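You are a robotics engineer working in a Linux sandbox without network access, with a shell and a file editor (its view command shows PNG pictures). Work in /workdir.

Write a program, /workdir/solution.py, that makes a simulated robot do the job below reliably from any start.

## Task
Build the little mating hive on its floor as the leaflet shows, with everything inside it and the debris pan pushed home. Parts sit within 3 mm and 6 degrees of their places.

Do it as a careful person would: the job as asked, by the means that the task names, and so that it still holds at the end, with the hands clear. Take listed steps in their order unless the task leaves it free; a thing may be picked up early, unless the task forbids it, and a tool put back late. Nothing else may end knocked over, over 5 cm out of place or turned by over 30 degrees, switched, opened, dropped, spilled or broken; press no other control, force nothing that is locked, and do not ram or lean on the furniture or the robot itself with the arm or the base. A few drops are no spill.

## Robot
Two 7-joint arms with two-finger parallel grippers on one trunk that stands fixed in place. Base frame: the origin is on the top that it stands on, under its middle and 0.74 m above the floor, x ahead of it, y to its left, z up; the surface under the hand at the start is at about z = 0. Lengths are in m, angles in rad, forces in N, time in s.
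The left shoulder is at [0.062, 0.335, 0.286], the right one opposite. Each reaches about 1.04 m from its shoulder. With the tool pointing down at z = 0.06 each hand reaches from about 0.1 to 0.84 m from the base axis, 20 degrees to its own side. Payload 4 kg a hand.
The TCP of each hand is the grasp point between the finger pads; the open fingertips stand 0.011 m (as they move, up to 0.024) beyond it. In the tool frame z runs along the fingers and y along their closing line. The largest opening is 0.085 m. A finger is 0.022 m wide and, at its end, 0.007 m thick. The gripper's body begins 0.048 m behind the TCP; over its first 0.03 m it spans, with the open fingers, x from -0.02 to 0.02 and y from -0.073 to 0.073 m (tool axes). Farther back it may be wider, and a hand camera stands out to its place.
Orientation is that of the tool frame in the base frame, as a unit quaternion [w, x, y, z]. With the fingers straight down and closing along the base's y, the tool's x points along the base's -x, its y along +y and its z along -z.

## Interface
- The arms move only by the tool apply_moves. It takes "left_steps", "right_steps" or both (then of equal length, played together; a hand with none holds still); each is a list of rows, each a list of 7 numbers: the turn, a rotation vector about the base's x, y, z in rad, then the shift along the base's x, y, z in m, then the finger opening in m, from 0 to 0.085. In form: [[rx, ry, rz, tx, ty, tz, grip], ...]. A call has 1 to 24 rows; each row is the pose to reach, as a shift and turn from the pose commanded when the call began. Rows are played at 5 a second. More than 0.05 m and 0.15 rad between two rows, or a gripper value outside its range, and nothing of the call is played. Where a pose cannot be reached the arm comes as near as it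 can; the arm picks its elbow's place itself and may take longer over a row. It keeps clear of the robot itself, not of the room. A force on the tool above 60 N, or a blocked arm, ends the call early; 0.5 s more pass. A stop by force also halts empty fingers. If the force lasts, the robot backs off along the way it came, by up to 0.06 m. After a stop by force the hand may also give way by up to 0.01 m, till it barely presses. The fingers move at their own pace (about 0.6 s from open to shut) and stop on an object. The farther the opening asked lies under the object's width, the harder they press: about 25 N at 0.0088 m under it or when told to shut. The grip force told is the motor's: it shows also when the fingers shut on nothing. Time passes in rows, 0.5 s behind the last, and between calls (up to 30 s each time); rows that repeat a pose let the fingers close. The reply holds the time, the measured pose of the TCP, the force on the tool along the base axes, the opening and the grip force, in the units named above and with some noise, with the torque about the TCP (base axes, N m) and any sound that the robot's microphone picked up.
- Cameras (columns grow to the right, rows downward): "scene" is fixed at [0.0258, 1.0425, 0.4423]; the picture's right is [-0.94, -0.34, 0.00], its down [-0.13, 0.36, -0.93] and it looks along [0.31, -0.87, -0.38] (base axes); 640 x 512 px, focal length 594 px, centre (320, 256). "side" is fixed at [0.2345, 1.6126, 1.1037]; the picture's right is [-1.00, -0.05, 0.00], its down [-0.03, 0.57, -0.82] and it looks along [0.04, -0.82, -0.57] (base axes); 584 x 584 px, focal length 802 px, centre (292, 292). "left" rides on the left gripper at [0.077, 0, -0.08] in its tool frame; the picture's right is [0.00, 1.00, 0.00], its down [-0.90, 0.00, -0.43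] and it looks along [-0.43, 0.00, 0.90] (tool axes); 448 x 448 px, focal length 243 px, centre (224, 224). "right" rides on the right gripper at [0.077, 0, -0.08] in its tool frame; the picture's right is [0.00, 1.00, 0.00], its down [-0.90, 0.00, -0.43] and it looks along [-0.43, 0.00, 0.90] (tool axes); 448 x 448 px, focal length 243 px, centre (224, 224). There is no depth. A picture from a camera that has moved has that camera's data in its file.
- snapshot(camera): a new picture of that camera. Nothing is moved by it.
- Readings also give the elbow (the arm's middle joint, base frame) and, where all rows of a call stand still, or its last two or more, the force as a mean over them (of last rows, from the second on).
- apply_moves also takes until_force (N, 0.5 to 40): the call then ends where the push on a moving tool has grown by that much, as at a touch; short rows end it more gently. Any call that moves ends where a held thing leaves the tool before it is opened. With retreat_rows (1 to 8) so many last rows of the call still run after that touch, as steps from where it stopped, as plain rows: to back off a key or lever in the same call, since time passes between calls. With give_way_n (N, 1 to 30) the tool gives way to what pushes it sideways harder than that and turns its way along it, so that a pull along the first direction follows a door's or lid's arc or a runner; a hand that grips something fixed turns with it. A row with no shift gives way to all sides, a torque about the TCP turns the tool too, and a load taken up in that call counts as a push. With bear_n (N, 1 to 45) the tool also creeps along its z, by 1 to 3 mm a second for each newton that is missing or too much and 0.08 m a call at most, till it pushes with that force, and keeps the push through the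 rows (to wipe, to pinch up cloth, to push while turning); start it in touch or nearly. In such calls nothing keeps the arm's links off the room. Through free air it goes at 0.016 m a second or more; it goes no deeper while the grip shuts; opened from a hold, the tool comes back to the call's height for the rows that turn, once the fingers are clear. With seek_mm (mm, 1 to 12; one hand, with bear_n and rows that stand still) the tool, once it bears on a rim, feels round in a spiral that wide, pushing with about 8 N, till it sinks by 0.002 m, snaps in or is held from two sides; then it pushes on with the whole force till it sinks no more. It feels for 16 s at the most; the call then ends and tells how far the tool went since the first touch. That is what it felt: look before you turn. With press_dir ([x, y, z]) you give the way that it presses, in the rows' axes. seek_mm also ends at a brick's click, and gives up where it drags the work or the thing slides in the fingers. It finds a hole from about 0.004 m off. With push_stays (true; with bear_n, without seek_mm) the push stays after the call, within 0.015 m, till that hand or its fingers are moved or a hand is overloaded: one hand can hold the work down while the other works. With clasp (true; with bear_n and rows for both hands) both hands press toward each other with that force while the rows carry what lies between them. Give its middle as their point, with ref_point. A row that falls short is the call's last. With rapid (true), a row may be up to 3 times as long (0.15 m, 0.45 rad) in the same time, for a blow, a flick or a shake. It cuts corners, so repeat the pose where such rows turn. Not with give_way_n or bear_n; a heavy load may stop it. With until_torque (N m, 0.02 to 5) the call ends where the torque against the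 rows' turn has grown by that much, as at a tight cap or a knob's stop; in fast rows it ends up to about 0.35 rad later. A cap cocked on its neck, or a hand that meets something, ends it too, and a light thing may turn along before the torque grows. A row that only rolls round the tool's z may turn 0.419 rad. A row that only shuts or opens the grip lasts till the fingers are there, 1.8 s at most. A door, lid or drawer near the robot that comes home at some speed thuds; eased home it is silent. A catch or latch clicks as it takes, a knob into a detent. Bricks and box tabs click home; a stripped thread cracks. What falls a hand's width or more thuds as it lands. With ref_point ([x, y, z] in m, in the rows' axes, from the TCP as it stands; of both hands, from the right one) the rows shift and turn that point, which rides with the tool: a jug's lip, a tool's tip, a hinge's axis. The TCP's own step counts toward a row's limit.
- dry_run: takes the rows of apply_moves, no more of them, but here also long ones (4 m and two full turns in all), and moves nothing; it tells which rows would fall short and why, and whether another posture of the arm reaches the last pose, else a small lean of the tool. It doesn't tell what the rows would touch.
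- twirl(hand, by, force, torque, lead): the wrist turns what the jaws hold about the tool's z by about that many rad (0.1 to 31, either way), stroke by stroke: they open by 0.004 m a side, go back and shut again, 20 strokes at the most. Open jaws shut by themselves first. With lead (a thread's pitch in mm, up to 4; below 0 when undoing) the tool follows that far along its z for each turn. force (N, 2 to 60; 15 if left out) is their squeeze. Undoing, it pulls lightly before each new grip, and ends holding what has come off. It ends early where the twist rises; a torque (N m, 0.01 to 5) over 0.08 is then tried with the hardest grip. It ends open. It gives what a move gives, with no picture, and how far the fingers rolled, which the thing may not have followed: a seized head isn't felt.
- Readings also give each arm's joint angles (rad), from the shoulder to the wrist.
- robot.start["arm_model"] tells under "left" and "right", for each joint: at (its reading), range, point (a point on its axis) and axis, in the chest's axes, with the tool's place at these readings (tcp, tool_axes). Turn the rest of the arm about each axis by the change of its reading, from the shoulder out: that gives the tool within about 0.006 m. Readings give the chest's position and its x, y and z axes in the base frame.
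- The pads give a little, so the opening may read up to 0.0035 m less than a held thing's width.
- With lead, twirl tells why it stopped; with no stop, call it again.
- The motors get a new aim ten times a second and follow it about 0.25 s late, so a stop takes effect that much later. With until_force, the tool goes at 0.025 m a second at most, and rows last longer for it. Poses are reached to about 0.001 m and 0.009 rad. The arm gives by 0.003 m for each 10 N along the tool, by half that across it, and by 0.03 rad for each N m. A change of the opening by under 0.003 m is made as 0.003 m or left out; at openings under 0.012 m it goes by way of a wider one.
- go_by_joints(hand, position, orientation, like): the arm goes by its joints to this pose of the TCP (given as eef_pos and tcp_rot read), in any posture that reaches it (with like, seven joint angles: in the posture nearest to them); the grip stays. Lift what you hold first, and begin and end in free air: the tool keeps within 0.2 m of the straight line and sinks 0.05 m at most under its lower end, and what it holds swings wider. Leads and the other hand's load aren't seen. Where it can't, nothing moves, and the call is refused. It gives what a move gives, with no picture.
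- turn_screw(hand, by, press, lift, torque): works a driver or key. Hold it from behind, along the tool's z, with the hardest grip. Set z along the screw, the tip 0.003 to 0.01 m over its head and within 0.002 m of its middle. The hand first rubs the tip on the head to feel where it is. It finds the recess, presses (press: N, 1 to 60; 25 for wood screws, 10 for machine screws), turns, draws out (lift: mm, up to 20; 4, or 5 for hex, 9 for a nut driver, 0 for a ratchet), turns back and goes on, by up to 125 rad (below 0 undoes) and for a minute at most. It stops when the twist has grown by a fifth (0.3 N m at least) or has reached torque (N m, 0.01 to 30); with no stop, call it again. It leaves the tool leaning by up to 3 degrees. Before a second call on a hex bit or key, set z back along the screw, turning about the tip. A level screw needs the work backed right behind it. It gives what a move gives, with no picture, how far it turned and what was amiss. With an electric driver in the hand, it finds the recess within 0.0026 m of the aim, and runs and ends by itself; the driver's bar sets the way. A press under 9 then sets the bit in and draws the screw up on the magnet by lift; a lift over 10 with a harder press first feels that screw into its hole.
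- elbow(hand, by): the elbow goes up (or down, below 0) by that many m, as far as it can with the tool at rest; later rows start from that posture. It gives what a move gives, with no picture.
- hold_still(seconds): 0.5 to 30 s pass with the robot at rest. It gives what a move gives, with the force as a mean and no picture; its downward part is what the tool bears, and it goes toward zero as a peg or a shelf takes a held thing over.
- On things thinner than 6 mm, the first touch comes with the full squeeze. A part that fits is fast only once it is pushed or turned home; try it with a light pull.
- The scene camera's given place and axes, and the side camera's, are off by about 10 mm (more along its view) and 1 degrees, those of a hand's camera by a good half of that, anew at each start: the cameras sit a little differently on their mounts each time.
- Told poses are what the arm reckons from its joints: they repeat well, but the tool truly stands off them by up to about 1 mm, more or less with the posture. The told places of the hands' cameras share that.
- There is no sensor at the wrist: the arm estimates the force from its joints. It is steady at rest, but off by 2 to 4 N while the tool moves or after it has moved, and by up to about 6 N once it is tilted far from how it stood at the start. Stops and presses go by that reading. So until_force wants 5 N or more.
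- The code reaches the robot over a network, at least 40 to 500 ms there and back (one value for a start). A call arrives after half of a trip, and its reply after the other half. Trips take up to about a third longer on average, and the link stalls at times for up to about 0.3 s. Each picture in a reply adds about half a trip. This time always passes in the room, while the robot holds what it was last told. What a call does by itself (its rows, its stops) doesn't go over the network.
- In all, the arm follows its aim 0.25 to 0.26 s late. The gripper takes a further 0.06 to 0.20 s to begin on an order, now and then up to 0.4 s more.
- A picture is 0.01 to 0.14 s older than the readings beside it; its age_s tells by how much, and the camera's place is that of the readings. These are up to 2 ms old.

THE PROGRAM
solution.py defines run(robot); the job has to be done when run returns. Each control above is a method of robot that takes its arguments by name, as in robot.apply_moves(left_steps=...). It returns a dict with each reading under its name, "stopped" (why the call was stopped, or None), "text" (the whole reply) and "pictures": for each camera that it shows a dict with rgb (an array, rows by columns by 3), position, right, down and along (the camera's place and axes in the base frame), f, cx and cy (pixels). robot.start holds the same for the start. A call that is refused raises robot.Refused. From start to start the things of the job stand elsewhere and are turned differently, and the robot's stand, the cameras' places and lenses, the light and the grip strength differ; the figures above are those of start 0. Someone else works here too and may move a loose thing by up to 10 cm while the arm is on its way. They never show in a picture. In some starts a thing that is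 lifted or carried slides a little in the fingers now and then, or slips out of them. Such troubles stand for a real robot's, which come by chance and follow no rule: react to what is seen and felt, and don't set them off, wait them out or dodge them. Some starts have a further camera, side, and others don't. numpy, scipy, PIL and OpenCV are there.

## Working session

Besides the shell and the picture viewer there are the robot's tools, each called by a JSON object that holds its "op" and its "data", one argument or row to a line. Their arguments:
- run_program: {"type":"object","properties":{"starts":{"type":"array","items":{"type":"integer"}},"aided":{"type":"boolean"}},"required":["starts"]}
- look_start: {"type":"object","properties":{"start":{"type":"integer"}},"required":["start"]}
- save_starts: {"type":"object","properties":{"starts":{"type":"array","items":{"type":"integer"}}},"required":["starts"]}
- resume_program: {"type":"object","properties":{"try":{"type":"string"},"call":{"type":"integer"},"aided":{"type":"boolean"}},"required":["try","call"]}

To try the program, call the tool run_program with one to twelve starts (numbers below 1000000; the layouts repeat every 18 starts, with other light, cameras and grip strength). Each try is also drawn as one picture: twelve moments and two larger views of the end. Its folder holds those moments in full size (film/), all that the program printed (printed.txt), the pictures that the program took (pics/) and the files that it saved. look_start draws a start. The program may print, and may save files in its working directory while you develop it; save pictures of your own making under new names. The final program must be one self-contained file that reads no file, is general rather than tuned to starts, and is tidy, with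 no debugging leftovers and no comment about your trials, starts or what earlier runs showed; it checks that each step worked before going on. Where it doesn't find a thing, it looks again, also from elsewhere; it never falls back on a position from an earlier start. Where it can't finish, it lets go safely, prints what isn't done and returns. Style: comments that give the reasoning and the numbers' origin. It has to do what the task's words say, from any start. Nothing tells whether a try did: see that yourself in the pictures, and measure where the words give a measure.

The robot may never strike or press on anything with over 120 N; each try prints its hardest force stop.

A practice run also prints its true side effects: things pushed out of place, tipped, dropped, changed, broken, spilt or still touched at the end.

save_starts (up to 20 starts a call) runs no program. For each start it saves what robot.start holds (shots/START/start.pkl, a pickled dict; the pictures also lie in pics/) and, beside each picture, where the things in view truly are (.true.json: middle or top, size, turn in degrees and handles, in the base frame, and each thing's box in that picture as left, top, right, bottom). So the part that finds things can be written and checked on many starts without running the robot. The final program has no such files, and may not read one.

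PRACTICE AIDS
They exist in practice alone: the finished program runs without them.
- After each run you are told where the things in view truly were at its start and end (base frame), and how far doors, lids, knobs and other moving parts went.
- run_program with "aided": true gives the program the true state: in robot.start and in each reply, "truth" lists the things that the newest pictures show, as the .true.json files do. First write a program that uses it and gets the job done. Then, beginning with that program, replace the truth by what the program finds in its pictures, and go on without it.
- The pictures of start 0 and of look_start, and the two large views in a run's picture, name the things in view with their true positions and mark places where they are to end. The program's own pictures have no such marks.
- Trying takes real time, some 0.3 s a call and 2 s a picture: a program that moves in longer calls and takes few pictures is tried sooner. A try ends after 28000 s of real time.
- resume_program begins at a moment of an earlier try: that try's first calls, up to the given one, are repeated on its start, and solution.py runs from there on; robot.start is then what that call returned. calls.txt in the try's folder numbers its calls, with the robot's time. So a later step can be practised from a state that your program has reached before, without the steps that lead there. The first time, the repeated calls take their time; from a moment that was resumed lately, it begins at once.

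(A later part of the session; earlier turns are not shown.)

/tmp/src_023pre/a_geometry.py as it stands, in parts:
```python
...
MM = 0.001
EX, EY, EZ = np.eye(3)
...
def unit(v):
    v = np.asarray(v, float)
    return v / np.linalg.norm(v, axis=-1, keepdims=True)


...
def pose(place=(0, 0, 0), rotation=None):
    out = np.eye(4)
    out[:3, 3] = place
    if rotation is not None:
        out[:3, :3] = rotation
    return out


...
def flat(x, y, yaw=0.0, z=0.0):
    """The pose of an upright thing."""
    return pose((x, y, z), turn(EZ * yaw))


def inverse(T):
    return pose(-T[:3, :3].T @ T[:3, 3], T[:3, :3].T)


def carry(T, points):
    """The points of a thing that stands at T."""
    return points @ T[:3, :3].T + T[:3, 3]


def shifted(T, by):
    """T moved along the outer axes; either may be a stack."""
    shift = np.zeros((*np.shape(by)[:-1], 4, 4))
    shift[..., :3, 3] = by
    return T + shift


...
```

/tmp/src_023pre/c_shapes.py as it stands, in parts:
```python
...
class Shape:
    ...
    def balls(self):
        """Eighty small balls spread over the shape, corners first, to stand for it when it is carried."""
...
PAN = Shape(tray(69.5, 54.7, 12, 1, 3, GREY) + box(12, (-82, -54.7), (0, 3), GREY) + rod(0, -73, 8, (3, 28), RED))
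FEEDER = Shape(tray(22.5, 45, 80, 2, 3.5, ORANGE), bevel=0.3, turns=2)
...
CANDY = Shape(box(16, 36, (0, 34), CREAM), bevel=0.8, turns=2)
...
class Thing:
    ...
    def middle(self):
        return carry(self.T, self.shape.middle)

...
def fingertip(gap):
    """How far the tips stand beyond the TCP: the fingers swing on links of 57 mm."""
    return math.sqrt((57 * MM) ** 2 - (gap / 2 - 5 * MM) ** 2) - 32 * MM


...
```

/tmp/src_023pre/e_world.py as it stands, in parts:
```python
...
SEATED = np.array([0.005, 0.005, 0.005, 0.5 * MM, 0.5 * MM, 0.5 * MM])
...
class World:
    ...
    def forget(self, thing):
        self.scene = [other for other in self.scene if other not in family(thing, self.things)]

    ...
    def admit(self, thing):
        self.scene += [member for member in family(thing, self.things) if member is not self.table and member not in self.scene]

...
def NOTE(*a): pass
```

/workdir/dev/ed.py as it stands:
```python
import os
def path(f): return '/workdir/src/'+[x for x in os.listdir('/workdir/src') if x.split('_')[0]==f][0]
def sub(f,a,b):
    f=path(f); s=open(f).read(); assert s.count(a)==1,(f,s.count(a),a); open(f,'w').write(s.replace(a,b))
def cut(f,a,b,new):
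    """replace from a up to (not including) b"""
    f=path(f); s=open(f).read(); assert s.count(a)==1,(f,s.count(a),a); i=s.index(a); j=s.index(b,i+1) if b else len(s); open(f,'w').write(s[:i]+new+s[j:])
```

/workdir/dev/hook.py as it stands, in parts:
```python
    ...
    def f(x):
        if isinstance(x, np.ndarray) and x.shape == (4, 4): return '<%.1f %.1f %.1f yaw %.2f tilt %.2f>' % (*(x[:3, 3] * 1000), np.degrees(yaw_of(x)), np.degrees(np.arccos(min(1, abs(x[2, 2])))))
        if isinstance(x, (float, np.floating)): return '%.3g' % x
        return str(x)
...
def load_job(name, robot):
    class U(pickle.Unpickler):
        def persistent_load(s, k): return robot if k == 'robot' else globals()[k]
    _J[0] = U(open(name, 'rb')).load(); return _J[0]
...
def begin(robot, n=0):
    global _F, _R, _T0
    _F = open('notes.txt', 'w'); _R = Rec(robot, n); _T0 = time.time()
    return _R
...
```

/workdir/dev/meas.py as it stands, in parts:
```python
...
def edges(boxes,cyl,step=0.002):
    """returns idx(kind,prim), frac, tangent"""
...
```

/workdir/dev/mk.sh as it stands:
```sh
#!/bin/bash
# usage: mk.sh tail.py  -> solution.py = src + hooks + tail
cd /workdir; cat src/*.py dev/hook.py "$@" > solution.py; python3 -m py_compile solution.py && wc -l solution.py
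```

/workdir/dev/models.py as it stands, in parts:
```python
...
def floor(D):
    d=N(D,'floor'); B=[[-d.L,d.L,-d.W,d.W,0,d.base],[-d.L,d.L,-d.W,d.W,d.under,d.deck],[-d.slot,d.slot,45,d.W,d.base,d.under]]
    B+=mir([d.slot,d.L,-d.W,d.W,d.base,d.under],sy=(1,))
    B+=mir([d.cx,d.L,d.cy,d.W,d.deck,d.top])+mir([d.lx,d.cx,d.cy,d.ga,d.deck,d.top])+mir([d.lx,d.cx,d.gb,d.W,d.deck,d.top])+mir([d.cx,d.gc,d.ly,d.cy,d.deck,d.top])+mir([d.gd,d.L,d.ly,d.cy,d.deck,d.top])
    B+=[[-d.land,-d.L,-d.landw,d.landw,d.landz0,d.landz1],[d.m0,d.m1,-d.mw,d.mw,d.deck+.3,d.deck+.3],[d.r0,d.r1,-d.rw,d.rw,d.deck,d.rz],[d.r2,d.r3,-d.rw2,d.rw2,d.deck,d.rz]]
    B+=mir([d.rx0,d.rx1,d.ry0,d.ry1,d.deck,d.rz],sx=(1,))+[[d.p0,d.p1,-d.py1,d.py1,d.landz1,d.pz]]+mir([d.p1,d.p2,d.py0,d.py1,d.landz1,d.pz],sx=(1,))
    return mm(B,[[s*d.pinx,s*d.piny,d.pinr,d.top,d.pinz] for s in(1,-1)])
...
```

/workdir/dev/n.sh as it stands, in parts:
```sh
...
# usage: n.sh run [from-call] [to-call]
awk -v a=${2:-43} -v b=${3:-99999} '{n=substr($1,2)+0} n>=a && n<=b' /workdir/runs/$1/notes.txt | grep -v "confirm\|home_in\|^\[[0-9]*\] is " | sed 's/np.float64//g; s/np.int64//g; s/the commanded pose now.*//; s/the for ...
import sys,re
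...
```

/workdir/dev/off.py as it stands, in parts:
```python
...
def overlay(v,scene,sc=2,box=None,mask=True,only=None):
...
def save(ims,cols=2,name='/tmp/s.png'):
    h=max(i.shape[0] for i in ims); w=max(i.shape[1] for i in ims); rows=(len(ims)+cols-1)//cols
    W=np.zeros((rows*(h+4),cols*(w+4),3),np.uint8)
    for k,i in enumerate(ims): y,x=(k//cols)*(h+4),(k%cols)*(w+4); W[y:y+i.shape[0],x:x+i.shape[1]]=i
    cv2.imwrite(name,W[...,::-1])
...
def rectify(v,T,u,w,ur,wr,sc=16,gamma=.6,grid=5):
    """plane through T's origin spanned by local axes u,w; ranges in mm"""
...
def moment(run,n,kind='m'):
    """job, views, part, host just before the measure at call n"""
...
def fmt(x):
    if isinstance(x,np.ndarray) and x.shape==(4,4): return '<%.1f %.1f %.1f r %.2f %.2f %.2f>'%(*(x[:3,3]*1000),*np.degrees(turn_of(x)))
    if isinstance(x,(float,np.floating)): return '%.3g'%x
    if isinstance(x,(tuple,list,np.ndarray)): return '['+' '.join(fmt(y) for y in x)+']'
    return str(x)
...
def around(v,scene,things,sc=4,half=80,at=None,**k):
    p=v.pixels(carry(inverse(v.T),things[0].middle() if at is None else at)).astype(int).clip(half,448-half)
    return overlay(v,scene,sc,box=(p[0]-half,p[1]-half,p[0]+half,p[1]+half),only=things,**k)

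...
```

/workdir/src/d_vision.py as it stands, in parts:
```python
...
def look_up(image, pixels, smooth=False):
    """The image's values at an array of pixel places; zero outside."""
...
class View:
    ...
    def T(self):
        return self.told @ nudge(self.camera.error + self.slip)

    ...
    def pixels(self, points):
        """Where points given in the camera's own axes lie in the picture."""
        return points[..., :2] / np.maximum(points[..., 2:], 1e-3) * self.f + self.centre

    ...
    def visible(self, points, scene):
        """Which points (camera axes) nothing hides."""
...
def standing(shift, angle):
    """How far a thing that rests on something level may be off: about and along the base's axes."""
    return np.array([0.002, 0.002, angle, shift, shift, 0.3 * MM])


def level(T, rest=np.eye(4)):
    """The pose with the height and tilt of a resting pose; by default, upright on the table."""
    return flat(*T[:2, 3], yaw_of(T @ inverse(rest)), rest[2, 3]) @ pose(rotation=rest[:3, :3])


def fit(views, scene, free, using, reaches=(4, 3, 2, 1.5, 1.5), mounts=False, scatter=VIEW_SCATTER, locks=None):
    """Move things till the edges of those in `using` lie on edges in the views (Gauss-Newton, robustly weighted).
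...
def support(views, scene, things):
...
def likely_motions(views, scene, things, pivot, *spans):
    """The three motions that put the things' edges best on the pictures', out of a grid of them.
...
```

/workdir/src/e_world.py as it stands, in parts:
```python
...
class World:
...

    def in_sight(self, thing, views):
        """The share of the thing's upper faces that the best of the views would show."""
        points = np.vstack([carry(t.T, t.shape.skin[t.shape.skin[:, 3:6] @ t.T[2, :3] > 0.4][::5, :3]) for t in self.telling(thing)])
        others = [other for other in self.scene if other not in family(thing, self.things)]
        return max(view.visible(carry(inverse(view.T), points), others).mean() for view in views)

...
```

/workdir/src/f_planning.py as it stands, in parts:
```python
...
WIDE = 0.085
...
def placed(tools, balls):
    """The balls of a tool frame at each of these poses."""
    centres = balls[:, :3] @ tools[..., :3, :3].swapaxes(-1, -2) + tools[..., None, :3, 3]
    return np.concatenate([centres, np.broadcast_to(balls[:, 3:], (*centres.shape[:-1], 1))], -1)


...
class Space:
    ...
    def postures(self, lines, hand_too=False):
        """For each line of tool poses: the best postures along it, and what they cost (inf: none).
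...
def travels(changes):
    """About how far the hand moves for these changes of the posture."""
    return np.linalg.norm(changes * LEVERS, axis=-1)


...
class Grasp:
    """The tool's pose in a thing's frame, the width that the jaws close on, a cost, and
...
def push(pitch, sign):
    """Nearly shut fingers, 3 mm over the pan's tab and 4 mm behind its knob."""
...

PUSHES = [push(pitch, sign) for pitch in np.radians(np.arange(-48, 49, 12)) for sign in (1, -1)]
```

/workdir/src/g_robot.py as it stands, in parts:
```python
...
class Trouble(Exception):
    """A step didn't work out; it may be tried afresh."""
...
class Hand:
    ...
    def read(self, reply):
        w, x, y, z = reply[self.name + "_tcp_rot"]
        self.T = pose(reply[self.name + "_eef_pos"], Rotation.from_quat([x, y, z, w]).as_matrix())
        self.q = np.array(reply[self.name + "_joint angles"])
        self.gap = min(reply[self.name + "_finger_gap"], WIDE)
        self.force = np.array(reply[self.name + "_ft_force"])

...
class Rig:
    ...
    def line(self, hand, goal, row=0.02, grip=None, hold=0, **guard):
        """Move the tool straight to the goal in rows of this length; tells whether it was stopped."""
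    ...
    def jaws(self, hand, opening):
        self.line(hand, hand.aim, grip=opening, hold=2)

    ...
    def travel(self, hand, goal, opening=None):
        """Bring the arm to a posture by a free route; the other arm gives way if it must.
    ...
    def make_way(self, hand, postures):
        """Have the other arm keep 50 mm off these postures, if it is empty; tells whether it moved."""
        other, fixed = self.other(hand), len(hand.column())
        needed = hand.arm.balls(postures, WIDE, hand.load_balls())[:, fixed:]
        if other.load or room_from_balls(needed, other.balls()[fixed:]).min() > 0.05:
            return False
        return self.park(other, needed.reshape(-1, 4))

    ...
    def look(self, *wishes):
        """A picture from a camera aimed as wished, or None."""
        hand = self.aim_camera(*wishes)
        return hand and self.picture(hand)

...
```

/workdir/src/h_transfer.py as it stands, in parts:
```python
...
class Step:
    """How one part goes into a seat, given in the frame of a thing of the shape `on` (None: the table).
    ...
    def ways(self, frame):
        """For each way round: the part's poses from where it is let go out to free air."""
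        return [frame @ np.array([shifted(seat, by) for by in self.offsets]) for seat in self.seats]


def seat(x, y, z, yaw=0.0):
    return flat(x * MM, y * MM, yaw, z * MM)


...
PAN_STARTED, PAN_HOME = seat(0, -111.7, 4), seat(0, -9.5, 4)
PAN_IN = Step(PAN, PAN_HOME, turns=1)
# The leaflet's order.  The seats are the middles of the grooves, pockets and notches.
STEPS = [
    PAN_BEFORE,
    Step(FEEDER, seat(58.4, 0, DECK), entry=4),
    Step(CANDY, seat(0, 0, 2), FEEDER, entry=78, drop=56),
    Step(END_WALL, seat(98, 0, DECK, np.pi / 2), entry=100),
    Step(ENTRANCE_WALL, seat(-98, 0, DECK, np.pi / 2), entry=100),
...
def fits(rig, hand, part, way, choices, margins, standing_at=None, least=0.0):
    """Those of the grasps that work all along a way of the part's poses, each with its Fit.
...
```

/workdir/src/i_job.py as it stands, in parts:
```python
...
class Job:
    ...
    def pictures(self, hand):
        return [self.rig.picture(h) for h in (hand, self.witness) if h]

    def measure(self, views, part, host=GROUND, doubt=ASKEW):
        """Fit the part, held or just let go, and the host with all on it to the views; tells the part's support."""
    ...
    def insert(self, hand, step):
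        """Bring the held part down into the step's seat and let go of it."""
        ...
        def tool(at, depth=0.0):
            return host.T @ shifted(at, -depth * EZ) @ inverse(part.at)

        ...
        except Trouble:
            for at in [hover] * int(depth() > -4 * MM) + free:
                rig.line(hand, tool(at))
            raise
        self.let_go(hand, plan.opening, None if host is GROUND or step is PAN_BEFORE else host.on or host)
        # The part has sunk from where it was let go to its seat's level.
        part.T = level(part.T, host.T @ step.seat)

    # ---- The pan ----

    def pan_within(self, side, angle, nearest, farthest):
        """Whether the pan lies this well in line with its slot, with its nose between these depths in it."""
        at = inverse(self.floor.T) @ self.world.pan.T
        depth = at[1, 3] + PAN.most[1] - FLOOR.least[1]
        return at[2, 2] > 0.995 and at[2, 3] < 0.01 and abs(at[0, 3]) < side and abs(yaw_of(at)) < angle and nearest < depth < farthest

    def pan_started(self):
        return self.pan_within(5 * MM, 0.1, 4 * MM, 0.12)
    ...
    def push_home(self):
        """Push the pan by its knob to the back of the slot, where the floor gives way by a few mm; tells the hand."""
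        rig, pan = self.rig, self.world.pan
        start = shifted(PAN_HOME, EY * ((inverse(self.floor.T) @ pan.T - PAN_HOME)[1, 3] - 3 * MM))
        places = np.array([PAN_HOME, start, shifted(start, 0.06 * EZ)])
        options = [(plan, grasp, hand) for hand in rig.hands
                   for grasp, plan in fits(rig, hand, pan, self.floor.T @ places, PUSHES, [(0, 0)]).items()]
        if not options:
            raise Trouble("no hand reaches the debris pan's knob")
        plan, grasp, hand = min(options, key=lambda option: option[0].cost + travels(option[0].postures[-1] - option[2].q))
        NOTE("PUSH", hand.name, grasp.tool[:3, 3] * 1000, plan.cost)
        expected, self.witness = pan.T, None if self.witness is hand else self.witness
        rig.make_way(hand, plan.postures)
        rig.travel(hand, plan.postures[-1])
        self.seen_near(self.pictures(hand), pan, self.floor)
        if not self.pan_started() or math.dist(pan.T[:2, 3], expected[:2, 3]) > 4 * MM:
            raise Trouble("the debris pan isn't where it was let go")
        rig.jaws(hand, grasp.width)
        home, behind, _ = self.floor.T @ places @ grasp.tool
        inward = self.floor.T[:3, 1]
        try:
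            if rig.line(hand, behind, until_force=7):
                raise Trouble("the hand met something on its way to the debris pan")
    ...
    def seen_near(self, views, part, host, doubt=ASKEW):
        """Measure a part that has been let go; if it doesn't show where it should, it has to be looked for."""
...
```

```bash
cd /workdir; python3 - <<'E'
import sys; sys.path.insert(0,'dev')
from ed import *
sub('f','''PUSHES = [push(pitch, sign) for pitch in np.radians(np.arange(-48, 49, 12)) for sign in (1, -1)]
''','''PUSHES = [push(pitch, sign) for pitch in np.radians(np.arange(-48, 49, 12)) for sign in (1, -1)]
# Nearly shut fingers, lengthwise in the feeder, 5 mm over the candy.
PRESSES = [Grasp(pose(EZ * (CANDY.most[2] + 5 * MM + fingertip(5 * MM)), np.diag([-sign, sign, -1])), 5 * MM) for sign in (1, -1)]
''')
cut('i','''        options = [(plan, grasp, hand) for hand in rig.hands
                   for grasp, plan in fits(rig, hand, pan, self.floor.T @ places, PUSHES''','''        self.seen_near(self.pictures(hand), pan, self.floor)''','''        expected = pan.T
        hand, grasp = self.bring_fingers(pan, self.floor.T @ places, PUSHES)
''')
sub('i','''    # ---- The pan ----
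''','''    def bring_fingers(self, part, way, choices):
        """Bring a hand to where it can begin to push the part along the way; tells the hand and the grasp."""
        rig = self.rig
        options = [(plan, grasp, hand) for hand in rig.hands for grasp, plan in fits(rig, hand, part, way, choices, [(0, 0)]).items()]
        if not options:
            raise Trouble(f"no hand can push the {part.name}")
        plan, grasp, hand = min(options, key=lambda option: option[0].cost + travels(option[0].postures[-1] - option[2].q))
        NOTE("PUSH", hand.name, grasp.tool[:3, 3] * 1000, plan.cost)
        self.witness = None if self.witness is hand else self.witness
        rig.make_way(hand, plan.postures)
        rig.travel(hand, plan.postures[-1])
        return hand, grasp

    def centre_candy(self):
        """The candy falls the last 56 mm and may bounce 5 mm aside; then the fingertips draw it to the feeder's middle."""
        rig, candy, feeder = self.rig, self.world.candy, self.world.feeder
        view = rig.look(carry(feeder.T, CANDY.balls[:8, :3]), 0.2, None, lambda directions: 30 * (1 - directions[:, 2]))
        if view is None:
            raise Trouble("no camera gets over the feeder")
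        candy.T = level(candy.T, feeder.T @ CANDY_IN.seat)
        self.measure([view], candy, feeder, standing(3 * MM, 0.05))
        off = (candy.T - feeder.T)[:3, 3] * [1, 1, 0]
        NOTE("CANDY", (inverse(feeder.T) @ candy.T)[:3, 3] * 1000)
        if np.linalg.norm(off) < 1.8 * MM:
            return
        start = shifted(level(feeder.T, candy.T), off)
        hand, grasp = self.bring_fingers(candy, np.array([shifted(start, -off), start, shifted(start, 0.1 * EZ)]), PRESSES)
        rig.jaws(hand, grasp.width)
        try:
            if rig.line(hand, start @ grasp.tool, until_force=6) or not rig.line(hand, shifted(hand.aim, -8 * MM * EZ), 0.5 * MM, until_force=5):
                raise Trouble("the fingers didn't come down on the candy")
            NOTE("   pressed", hand.force, inverse(feeder.T) @ hand.T)
            rig.line(hand, shifted(hand.aim, -off - 0.5 * MM * unit(off)), MM, hold=2)
            NOTE("   drawn", hand.force, inverse(feeder.T) @ hand.T)
            candy.T = shifted(candy.T, -off)
        finally:
            rig.line(hand, shifted(hand.aim, 6 * MM * EZ), 2 * MM)
            rig.line(hand, shifted(hand.aim, 0.1 * EZ))
            rig.jaws(hand, WIDE)
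        raise Trouble(f"the candy lay {np.linalg.norm(off) / MM:.1f} mm off the feeder's middle")

    # ---- The pan ----
''')
sub('h','''PAN_IN = Step(PAN, PAN_HOME, turns=1)
''','''PAN_IN = Step(PAN, PAN_HOME, turns=1)
CANDY_IN = Step(CANDY, seat(0, 0, 2), FEEDER, entry=78, drop=56)
''')
sub('h','''    Step(CANDY, seat(0, 0, 2), FEEDER, entry=78, drop=56),
''','''    CANDY_IN,
''')
E
cat > /tmp/tail_c.py <<'E'
def run(robot):
    cfg = eval(open('/workdir/dev/cfg.txt').read())
    r = begin(robot, cfg['call'])
    job = load_job('/workdir/runs/%s/ck_%d.pkl' % (cfg['try'], cfg['call']), r)
    for h in job.rig.hands: h.read(robot.start)
    for k in range(4):
        try: job.centre_candy(); break
        except Trouble as t: NOTE('TROUBLE', t)
        finally: NOTE([(t['name'], t['centre'], t['yaw'], t['tilt']) for t in r.truth if t['name'] in ('feeder', 'bee candy', 'hive floor')])
E
echo "{'try':'023_start12','call':265}" > dev/cfg.txt; dev/mk.sh /tmp/tail_c.py; grep "after candy" runs/023_start{12,14,3}/notes.txt; sed -n 95,135p src/c_shapes.py
```

```text
3125 solution.py
runs/023_start12/notes.txt:[265] CHECKPOINT after candy cpu 104 wall 832
runs/023_start14/notes.txt:[238] CHECKPOINT after candy cpu 112 wall 728
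runs/023_start3/notes.txt:[234] CHECKPOINT after candy cpu 179 wall 810
            along, across, upward = np.roll(np.eye(3), -axis, 0)
            sides = [a * across + b * upward for a, b in itertools.product((-1, 1), repeat=2)]
            shares = 2 * steps(2 * self.halves[i, axis], self.spacing)[:, None] - 1
            for side in sides:
                points = self.middles[i] + self.halves[i] * (side + shares * along)
                filled = sum(self.distance(points + 0.1 * MM * probe) == 0 for probe in sides)
                yield np.c_[points, np.tile(along, (len(points), 1)), np.outer(filled == 1, -side / 2)][filled % 2 == 1]

    def radials(self, i, angles):
        """The directions from a rod's axis at these angles, as far as it shows there."""
        radials = np.c_[np.cos(angles), np.sin(angles)]
        return radials[(radials * self.middles[i, :2] * self.corner[i] >= 0).all(1)]

    def rims(self, i):
        radius = self.halves[i, 0]
        for z, inward in (self.low[i, 2], 0.5), (self.high[i, 2], -0.5):
            yield [[*(self.middles[i, :2] + radius * out), z, -out[1], out[0], 0, *-out / 2, inward]
                   for out in self.radials(i, 2 * np.pi * steps(2 * np.pi * radius, self.spacing / 2))]

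    def faces(self, i, spacing):
        """Point, normal and colour on the faces of a solid."""
        found = []
        for axis, sign in itertools.product(range(3), (-1, 1)):
            shares = [[sign] if k == axis else 2 * steps(2 * self.halves[i, k], spacing) - 1 for k in range(3)]
            points = np.array(list(itertools.product(*shares)))
            normals = np.tile(sign * np.eye(3)[axis], (len(points), 1))
            if self.round[i]:
                # Squeeze the square onto the circle.
                points[:, :2] *= np.sqrt(1 - points[:, 1::-1] ** 2 / 2)
                normals = normals if axis == 2 else points * [1, 1, 0]
            if np.prod(np.delete(self.halves[i], axis)) > spacing ** 2 / 8:
                found.append(np.c_[self.middles[i] + self.halves[i] * points, normals, np.full(len(points), self.colours[i])])
        return np.vstack(found + [np.zeros((0, 7))])

    def outlines(self, eye):
        """The edges, with the lines where the rods turn away from this eye."""
        found = [self.edges]
        for i in np.flatnonzero(self.round):
            middle, half = self.middles[i], self.halves[i]
            away = np.linalg.norm((eye - middle)[:2])
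            if away > 1.5 * half[0]:
```

{"op": "resume_program", "data": {
  "try": "023_start12",
  "call": 265,
  "aided": true
}}

```text
start 12: the program ran to its end; ended at 683 s after 44 calls; force stops 0; side effects: none; picture: runs/024_start12/film.png
truly, at the start (base frame, m): hive floor middle [0.119, 0.183, 0.067], turned 173.0 degrees; debris pan middle [0.328, 0.443, 0.014], turned 160.0 degrees; notched side wall middle [0.132, 0.512, 0.058], turned -88.0 degrees; notched side wall middle [0.176, 0.514, 0.058], turned -88.0 degrees; entrance wall middle [0.044, 0.509, 0.058], turned -88.0 degrees; end wall middle [0.088, 0.51, 0.058], turned -88.0 degrees; wax frame middle [0.173, -0.064, 0.051], turned -120.0 degrees; wax frame middle [0.196, -0.024, 0.051], turned -120.0 degrees; wax frame middle [0.218, 0.016, 0.051], turned -120.0 degrees; queen excluder middle [0.15, -0.104, 0.057], turned -120.0 degrees; feeder middle [-0.003, -0.205, 0.04], turned 67.0 degrees; bee candy middle [0.241, -0.301, 0.017], turned -179.0 degrees; crown board middle [0.435, 0.761, 0.011], turned 82.0 degrees; queen cell middle [0.232, 0.596, 0.022], turned 59.0 degrees; entrance block middle [0.274, 0.787, 0.012], turned 84.0 degrees; hive roof middle [0.471, -0.093, 0.029], turned 87.0 degrees
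truly, at the end (base frame, m): hive floor middle [0.377, 0.191, 0.067], turned -90.0 degrees; debris pan middle [0.354, 0.175, 0.018], turned -90.0 degrees; notched side wall middle [0.132, 0.512, 0.058], turned -88.0 degrees; notched side wall middle [0.176, 0.514, 0.058], turned -88.0 degrees; entrance wall middle [0.044, 0.509, 0.058], turned -88.0 degrees; end wall middle [0.088, 0.51, 0.058], turned -88.0 degrees; wax frame middle [0.173, -0.064, 0.051], turned -120.0 degrees; wax frame middle [0.196, -0.024, 0.051], turned -120.0 degrees; wax frame middle [0.218, 0.016, 0.051], turned -120.0 degrees; queen excluder middle [0.15, -0.104, 0.057], turned -120.0 degrees; feeder middle [0.377, 0.117, 0.066], turned -90.0 degrees; bee candy middle [0.381, 0.12, 0.047], turned -90.0 degrees; crown board middle [0.435, 0.761, 0.011], turned 82.0 degrees; queen cell middle [0.232, 0.596, 0.022], turned 59.0 degrees; entrance block middle [0.274, 0.787, 0.012], turned 84.0 degrees; hive roof middle [0.471, -0.093, 0.029], turned 87.0 degrees
```

```bash
cd /workdir; cat runs/024_start12/notes.txt | sed 's/Support.*//; s/np.float64//g' | cut -c1-230 | head -14; cat runs/024_start12/printed.txt; cat > /tmp/r.py <<'E'
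exec(open('/workdir/dev/off.py').read())
n=min(int(f.split('_')[-1][:-4]) for f in glob.glob('/workdir/runs/024_start12/m_*.pkl'))
job,V,part,host=moment('024_start12',n); job.measure(V,part,host,standing(3*MM,.05)); sc=job.world.scene
save([around(V[0],sc,[part,host],sc=4,half=90),overlay(V[0],sc,2,only=[part])],2)
E
python3 /tmp/r.py
```

```text
[268] measure candy <-3.0 -5.6 2.0 yaw -179.82 tilt 0.90> in hand [-0.6363 -6.3468 -0.0307] base [-0.8244  0.2407  0.002 ] [  0.5487   0.5487   0.6804 230.    ] [   0.7101    0.7101    0.7915 4150.    ] [(0.55)]
[268] CANDY [-2.9584 -5.5799  1.9661]
[268] PUSH left [ 0.      0.     63.9451] 0.106
[272] stopped apply_moves stopped in row 16 (left hand): the force on the tool changed by as much as was asked; the commanded pose now lies on the row's line, as far along as the tool got
[272]    pressed [-0.3  0.4  1. ] <-3.1 -5.3 61.7 yaw 0.11 tilt 0.15>
[273]    drawn [-0.9 -0.4  0.4] <-0.0 -0.3 61.6 yaw 0.11 tilt 0.15>
[276] TROUBLE the candy lay 6.3 mm off the feeder's middle
[276] [('hive floor', [0.377, 0.191, 0.067], -90.0, 0), ('feeder', [0.377, 0.117, 0.066], -90.0, 0), ('bee candy', [0.381, 0.12, 0.047], -90.0, 0)]
[279] measure candy <-2.4 3.1 2.7 yaw -179.65 tilt 0.96> in hand [-2.8645  2.6252  0.0142] base [ 0.2356  0.1415 -0.0053] [  0.812    0.812    0.9924 250.    ] [   0.7475    0.7475    0.8201 4830.    ] [(0.81)]
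[279] CANDY [-2.3895  3.0858  2.6629]
[279] PUSH left [ 0.      0.     63.9451] 0.0728
[283] stopped apply_moves stopped in row 14 (left hand): the force on the tool changed by as much as was asked; the commanded pose now lies on the row's line, as far along as the tool got
[283]    pressed [-1.1  0.4  1.2] <-2.6 2.9 62.4 yaw 0.22 tilt 0.23>
[284]    drawn [ 0.1 -1.4  0. ] <0.0 -0.5 62.5 yaw 0.22 tilt 0.19>
```

View /tmp/s.png

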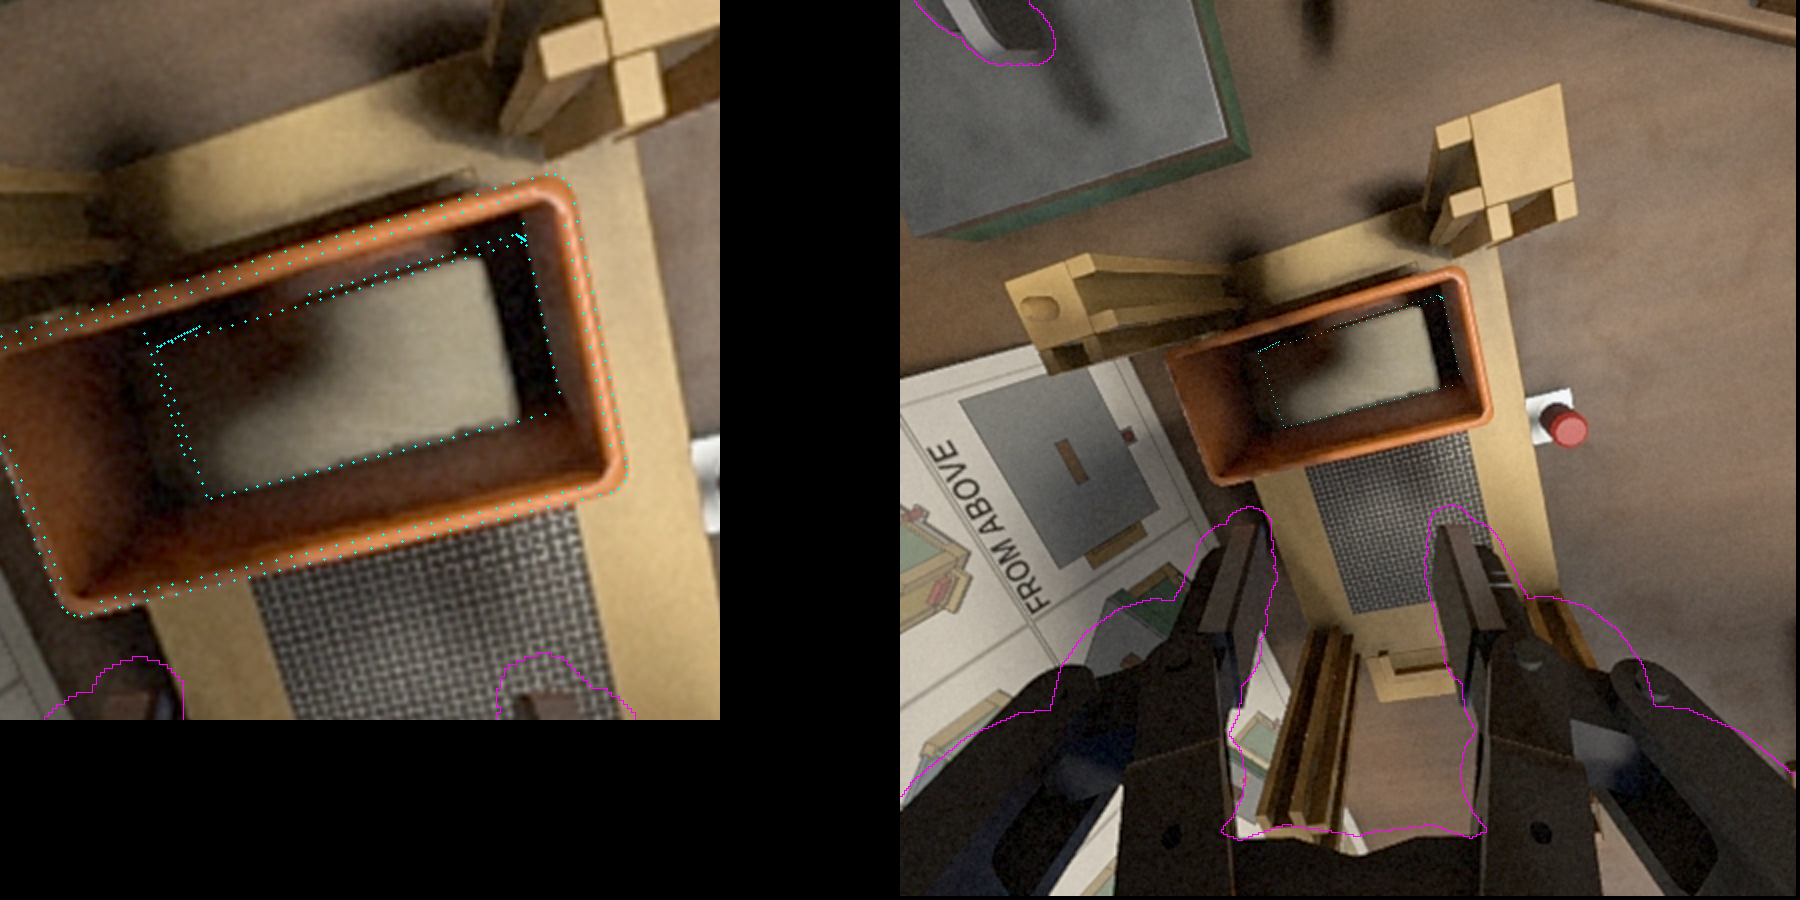

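```bash
cd /workdir; cat > /tmp/r.py <<'E'
exec(open('/workdir/dev/off.py').read())
for n in sorted(int(f.split('_')[-1][:-4]) for f in glob.glob('/workdir/runs/024_start12/m_*.pkl')):
    job,V,candy,feeder=moment('024_start12',n); W=job.world; sc=W.scene
    W.forget(candy); job.measure(V,feeder,job.floor,SEATED); W.admit(candy); sc=W.scene
    start=candy.T=feeder.T@CANDY_IN.seat; out=[]
    for m in likely_motions(V,sc,[candy],start,0,0,np.linspace(-.1,.1,9),np.linspace(-5,5,11)*MM,np.linspace(-8,8,17)*MM,0):
        candy.T=m@start; s=support(V,sc,[candy]); a=fmt(inverse(feeder.T)@candy.T)
        fit(V,sc,{candy:standing(MM,.02)},[candy],(1.5,1.5)); out.append((a,s.edges,inverse(feeder.T)@candy.T,support(V,sc,[candy]).edges))
    print(n,fmt(inverse(job.floor.T)@feeder.T)); [print('  ',fmt(o)) for o in out]
E
python3 /tmp/r.py
```

```text
268 <57.7 1.1 26.1 r 0.42 -0.03 -0.24>
   [<3.0 -5.3 2.0 r -0.00 0.00 0.48> 0.612 <2.9 -5.2 2.0 r -0.00 0.02 0.50> 0.615]
   [<3.3 1.7 2.0 r -0.00 0.00 0.95> 0.482 <3.1 2.2 2.0 r -0.00 0.02 0.86> 0.569]
   [<3.0 -7.7 2.0 r -0.00 0.00 0.48> 0.569 <2.9 -7.7 2.0 r -0.00 0.01 0.46> 0.567]
279 <57.2 0.5 25.4 r 0.39 0.24 -0.49>
   [<-3.3 3.7 2.0 r -0.00 0.00 0.95> 0.657 <-3.3 3.6 2.0 r -0.00 0.03 0.68> 0.703]
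   [<4.0 3.7 2.0 r -0.00 0.00 0.48> 0.704 <4.0 3.6 2.1 r -0.00 -0.00 -0.14> 0.742]
   [<4.3 5.7 2.0 r 0.00 0.00 -0.00> 0.658 <4.2 5.6 2.0 r 0.00 0.00 -0.15> 0.687]
290 <57.0 0.3 24.9 r 0.32 0.31 -0.58>
   [<-3.0 3.3 2.0 r -0.00 0.00 0.95> 0.692 <-3.0 3.3 2.0 r -0.00 0.03 0.73> 0.731]
   [<4.3 4.0 2.0 r 0.00 -0.00 -0.48> 0.635 <4.3 3.9 2.0 r -0.00 0.00 -0.24> 0.666]
   [<4.3 5.7 2.0 r 0.00 -0.00 -0.48> 0.617 <4.3 5.7 2.0 r -0.00 0.00 -0.23> 0.641]
301 <57.0 0.2 24.7 r 0.24 0.34 -0.66>
   [<-3.0 3.7 2.0 r -0.00 0.00 0.95> 0.707 <-2.9 3.6 2.0 r -0.00 0.04 0.83> 0.74]
   [<4.7 3.7 2.0 r -0.00 -0.00 0.00> 0.314 <4.6 3.7 2.1 r -0.00 0.00 0.08> 0.491]
   [<4.7 5.7 2.0 r -0.00 0.00 0.48> 0.394 <4.6 5.7 2.0 r -0.00 -0.00 0.48> 0.45]
```

```bash
cd /workdir; cat > /tmp/r.py <<'E'
exec(open('/workdir/dev/off.py').read())
ims=[]
for n in sorted(int(f.split('_')[-1][:-4]) for f in glob.glob('/workdir/runs/024_start12/m_*.pkl')):
    job,V,candy,feeder=moment('024_start12',n); W=job.world; sc=W.scene; v=V[0]
    W.forget(candy); job.measure(V,feeder,job.floor,SEATED)
    T=feeder.T@pose((0,0,.036)); print(carry(inverse(T),v.T[:3,3]))
    ims.append(rectify(v,T,EY,EX,(-55,55),(-30,30),sc=7,gamma=.55,grid=10))
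    P=(np.arange(-55,55,1/7)[None,:,None]*EY+np.arange(30,-30,-1/7)[:,None,None]*EX)*MM
    s=look_up(v.shades,v.pixels(carry(inverse(v.T)@T,P)),True)-v.camera.table
    ims.append(np.repeat(((0.7-s[...,:1])*255).clip(0,255).astype(np.uint8),3,2))
save(ims,2)
E
python3 /tmp/r.py
```

```text
[ 0.0217 -0.029   0.1817]
[0.02   0.0344 0.1816]
[0.0196 0.034  0.1816]
[0.0192 0.0335 0.1817]
```

View /tmp/s.png

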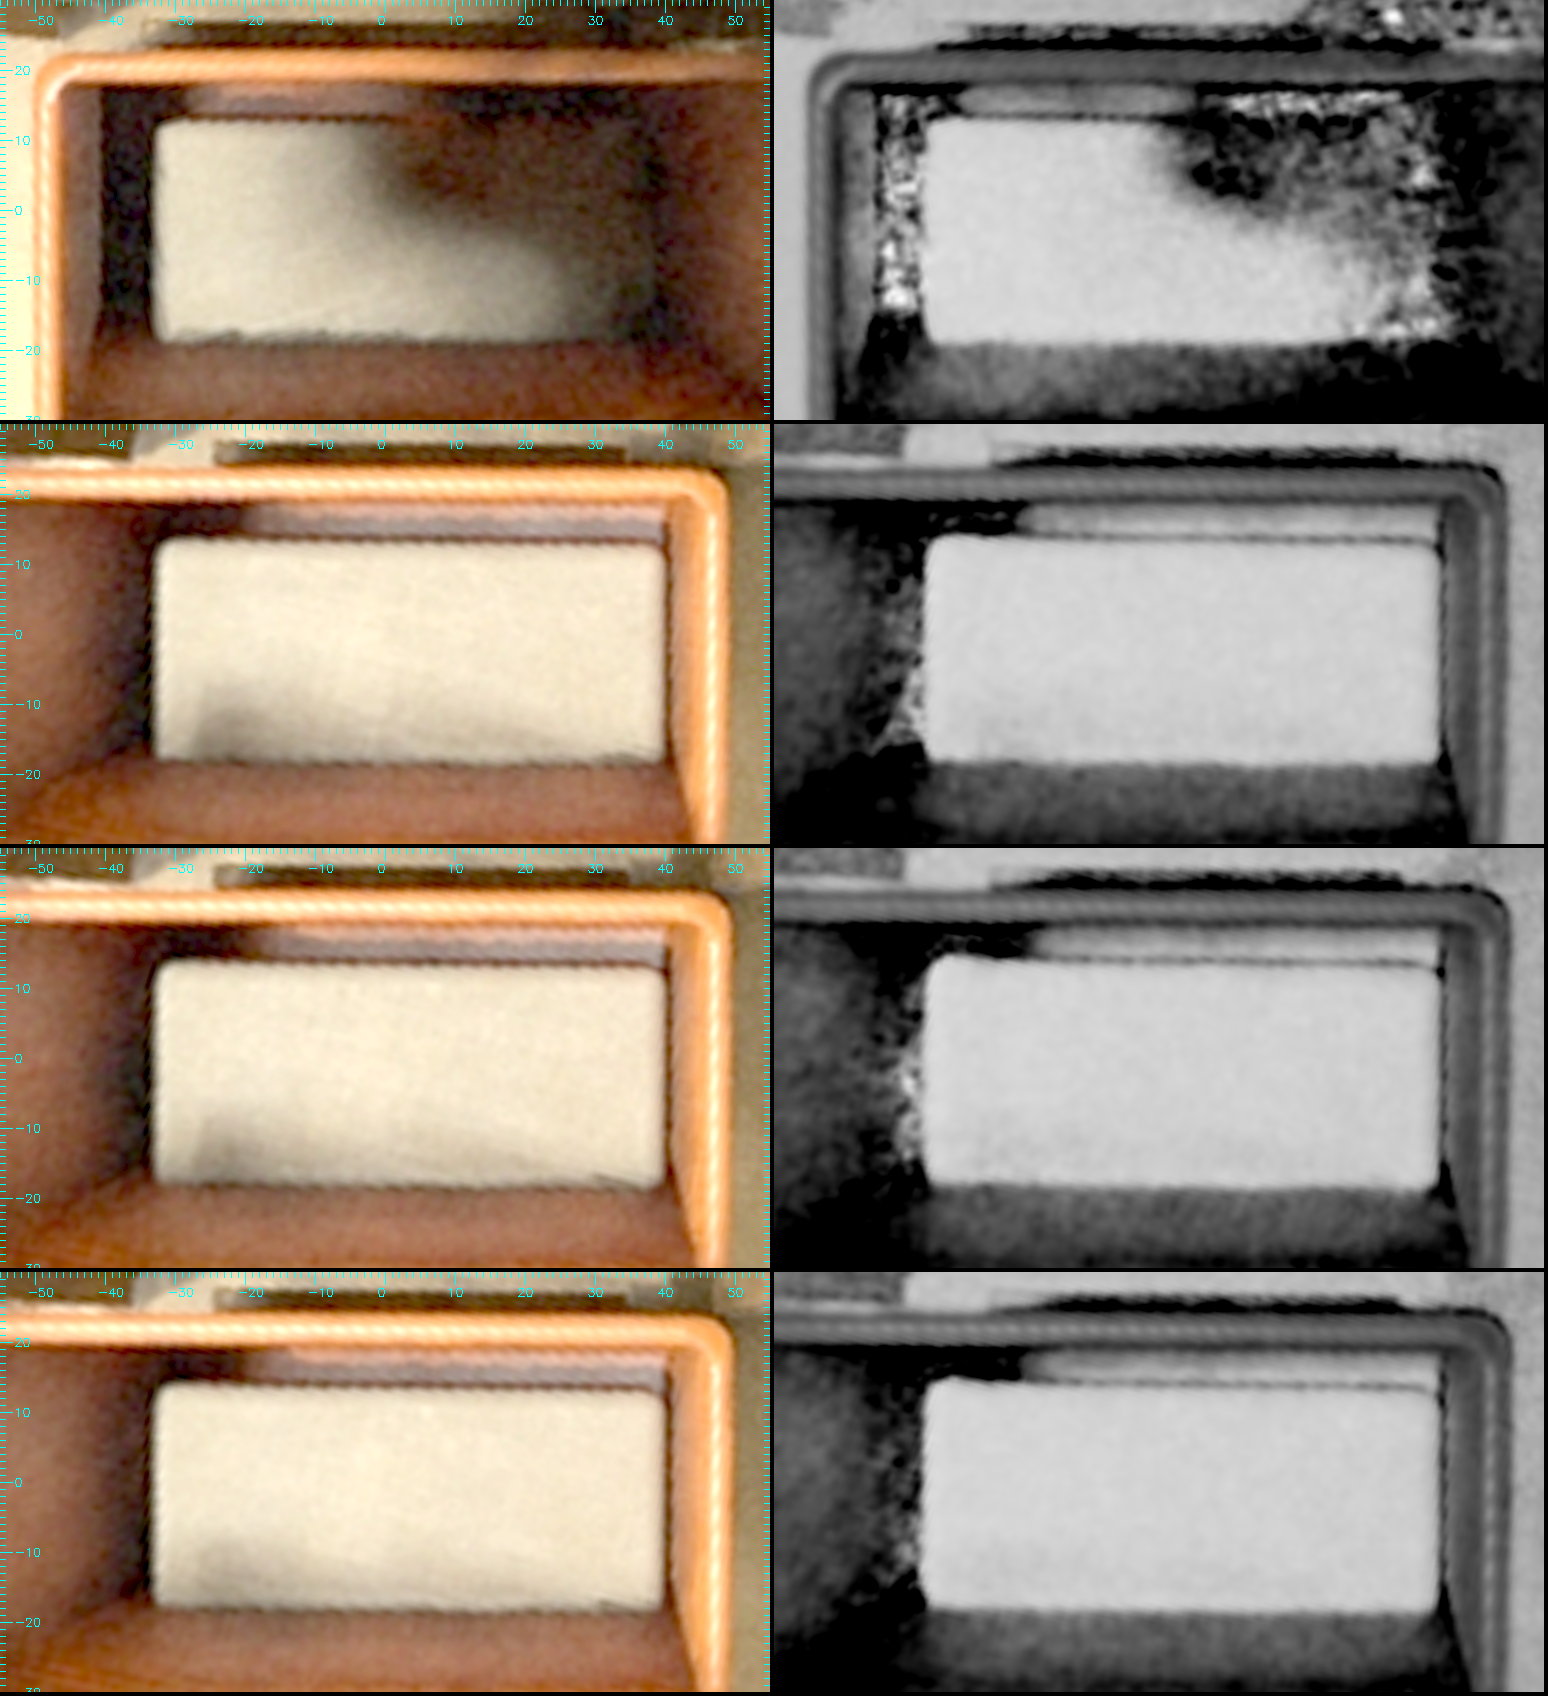

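```bash
cd /workdir; python3 - <<'E'
import sys; sys.path.insert(0,'dev')
from ed import *
sub('e','''    def in_sight(self, thing, views):''','''    def find_candy(self, view):
        """Find the candy within its play in the feeder, from above.  Its edges are easily taken
        for the feeder's own, but its top is lighter than the gap all round, also in the shade."""
        rim = CANDY.edges[CANDY.edges[:, 2] > CANDY.most[2] - 0.1 * MM][::3]
        places = [flat(x * MM, y * MM, yaw, 2 * MM) for x in np.arange(-5, 5.1, 0.5) for y in np.arange(-7.5, 7.6, 0.5) for yaw in np.arange(-2, 3) * 0.03]
        to_camera = inverse(view.T) @ self.feeder.T @ np.array(places)
        inside, outside = (placed(to_camera, np.c_[rim[:, :3] + side * MM * unit(rim[:, 6:9] * [1, 1, 0]), rim[:, 9]])[..., :3] for side in (1, -1))
        steps_up = look_up(view.shades, view.pixels(inside))[..., 2] - look_up(view.shades, view.pixels(outside))[..., 2]
        shown = view.visible(inside.reshape(-1, 3), [self.feeder]).reshape(steps_up.shape)
        self.candy.T = self.feeder.T @ places[(np.tanh(steps_up) * shown).sum(1).argmax()]

    def in_sight(self, thing, views):''')
cut('i','''        view = rig.look(carry(feeder.T, CANDY.balls''','''        off = (candy.T''','''        view = rig.look(carry(feeder.T, CANDY.balls[:8, :3]), 0.2, None, lambda ways: 30 * (1 - ways[:, 2]) + 10 * abs(ways @ feeder.T[:3, 0]))
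        if view is None:
            raise Trouble("no camera gets over the feeder")
        self.measure([view], feeder, self.floor, SEATED)
        self.world.find_candy(view)
''')
sub('i','''            NOTE("   pressed",''','''            # The arm gives by 0.3 mm for each newton: so this presses with 8 N.
            rig.line(hand, shifted(hand.aim, -2.5 * MM * EZ), MM)
            NOTE("   pressed",''')
E
cat > /tmp/r.py <<'E'
exec(open('/workdir/dev/off.py').read())
for n in sorted(int(f.split('_')[-1][:-4]) for f in glob.glob('/workdir/runs/024_start12/m_*.pkl')):
    job,V,candy,feeder=moment('024_start12',n); W=job.world; sc=W.scene
    job.measure(V,feeder,job.floor,SEATED); t=time.time(); W.find_candy(V[0]); print(fmt(inverse(feeder.T)@candy.T),fmt(inverse(job.floor.T)@candy.T),time.time()-t)
E
python3 /tmp/r.py;  dev/mk.sh /tmp/tail_c.py
```

```text
<-3.0 2.0 2.0 r -0.00 0.00 0.00> <54.7 3.0 28.1 r 0.43 -0.03 -0.24> 0.2239689826965332
<-2.5 3.0 2.0 r -0.00 0.00 1.72> <54.7 3.5 27.4 r 0.40 0.20 1.24> 0.18977093696594238
<-2.5 3.0 2.0 r -0.00 0.00 1.72> <54.5 3.3 26.9 r 0.33 0.30 1.13> 0.14814972877502441
<-2.5 3.0 2.0 r -0.00 0.00 1.72> <54.5 3.2 26.7 r 0.25 0.34 1.05> 0.2237081527709961
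3138 solution.py
```

{"op": "resume_program", "data": {
  "try": "023_start12",
  "call": 265,
  "aided": true
}}

```text
start 12: the program ran to its end; ended at 625 s after 15 calls; force stops 0; side effects: none; picture: runs/025_start12/film.png
truly, at the start (base frame, m): hive floor middle [0.119, 0.183, 0.067], turned 173.0 degrees; debris pan middle [0.328, 0.443, 0.014], turned 160.0 degrees; notched side wall middle [0.132, 0.512, 0.058], turned -88.0 degrees; notched side wall middle [0.176, 0.514, 0.058], turned -88.0 degrees; entrance wall middle [0.044, 0.509, 0.058], turned -88.0 degrees; end wall middle [0.088, 0.51, 0.058], turned -88.0 degrees; wax frame middle [0.173, -0.064, 0.051], turned -120.0 degrees; wax frame middle [0.196, -0.024, 0.051], turned -120.0 degrees; wax frame middle [0.218, 0.016, 0.051], turned -120.0 degrees; queen excluder middle [0.15, -0.104, 0.057], turned -120.0 degrees; feeder middle [-0.003, -0.205, 0.04], turned 67.0 degrees; bee candy middle [0.241, -0.301, 0.017], turned -179.0 degrees; crown board middle [0.435, 0.761, 0.011], turned 82.0 degrees; queen cell middle [0.232, 0.596, 0.022], turned 59.0 degrees; entrance block middle [0.274, 0.787, 0.012], turned 84.0 degrees; hive roof middle [0.471, -0.093, 0.029], turned 87.0 degrees
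truly, at the end (base frame, m): hive floor middle [0.377, 0.191, 0.067], turned -90.0 degrees; debris pan middle [0.354, 0.175, 0.018], turned -90.0 degrees; notched side wall middle [0.132, 0.512, 0.058], turned -88.0 degrees; notched side wall middle [0.176, 0.514, 0.058], turned -88.0 degrees; entrance wall middle [0.044, 0.509, 0.058], turned -88.0 degrees; end wall middle [0.088, 0.51, 0.058], turned -88.0 degrees; wax frame middle [0.173, -0.064, 0.051], turned -120.0 degrees; wax frame middle [0.196, -0.024, 0.051], turned -120.0 degrees; wax frame middle [0.218, 0.016, 0.051], turned -120.0 degrees; queen excluder middle [0.15, -0.104, 0.057], turned -120.0 degrees; feeder middle [0.377, 0.117, 0.066], turned -90.0 degrees; bee candy middle [0.377, 0.117, 0.047], turned -90.0 degrees; crown board middle [0.435, 0.761, 0.011], turned 82.0 degrees; queen cell middle [0.232, 0.596, 0.022], turned 59.0 degrees; entrance block middle [0.274, 0.787, 0.012], turned 84.0 degrees; hive roof middle [0.471, -0.093, 0.029], turned 87.0 degrees
```

```bash
cd /workdir; cat runs/025_start12/notes.txt | sed 's/Support.*//; s/np.float64//g' | cut -c1-200 | grep -v stopped; cat runs/025_start12/printed.txt
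```

```text
[268] measure feeder <57.6 1.1 25.7 yaw -0.22 tilt 0.46> in hand [-0.0688  0.4436 -0.3352] base [-0.6016  0.4867 -0.0116] [  0.7066   0.7066   0.776  506.    ] [   0.7325    0.7325    0.953  3482.    
[268] CANDY [-2.5  3.   2. ]
[268] PUSH left [ 0.      0.     63.9451] 0.048
[273]    pressed [-2.2  0.8  4.6] <-2.5 3.4 62.0 yaw 0.06 tilt 0.27>
[274]    drawn [0.8 1.  5.3] <-0.2 1.2 62.0 yaw 0.06 tilt 0.02>
[277] TROUBLE the candy lay 3.9 mm off the feeder's middle
[277] [('hive floor', [0.377, 0.191, 0.067], -90.0, 0), ('feeder', [0.377, 0.117, 0.066], -90.0, 0), ('bee candy', [0.377, 0.117, 0.047], -90.0, 0)]
[280] measure feeder <57.6 0.9 25.5 yaw 0.11 tilt 0.53> in hand [ 0.0609 -0.2286 -0.1697] base [-0.1642 -0.266   0.0012] [  0.7125   0.7125   0.7177 570.    ] [   0.7561    0.7561    0.7268 4606.    ]
[280] CANDY [-0.  -0.5  2. ]
[280] [('hive floor', [0.377, 0.191, 0.067], -90.0, 0), ('feeder', [0.377, 0.117, 0.066], -90.0, 0), ('bee candy', [0.377, 0.117, 0.047], -90.0, 0)]
```

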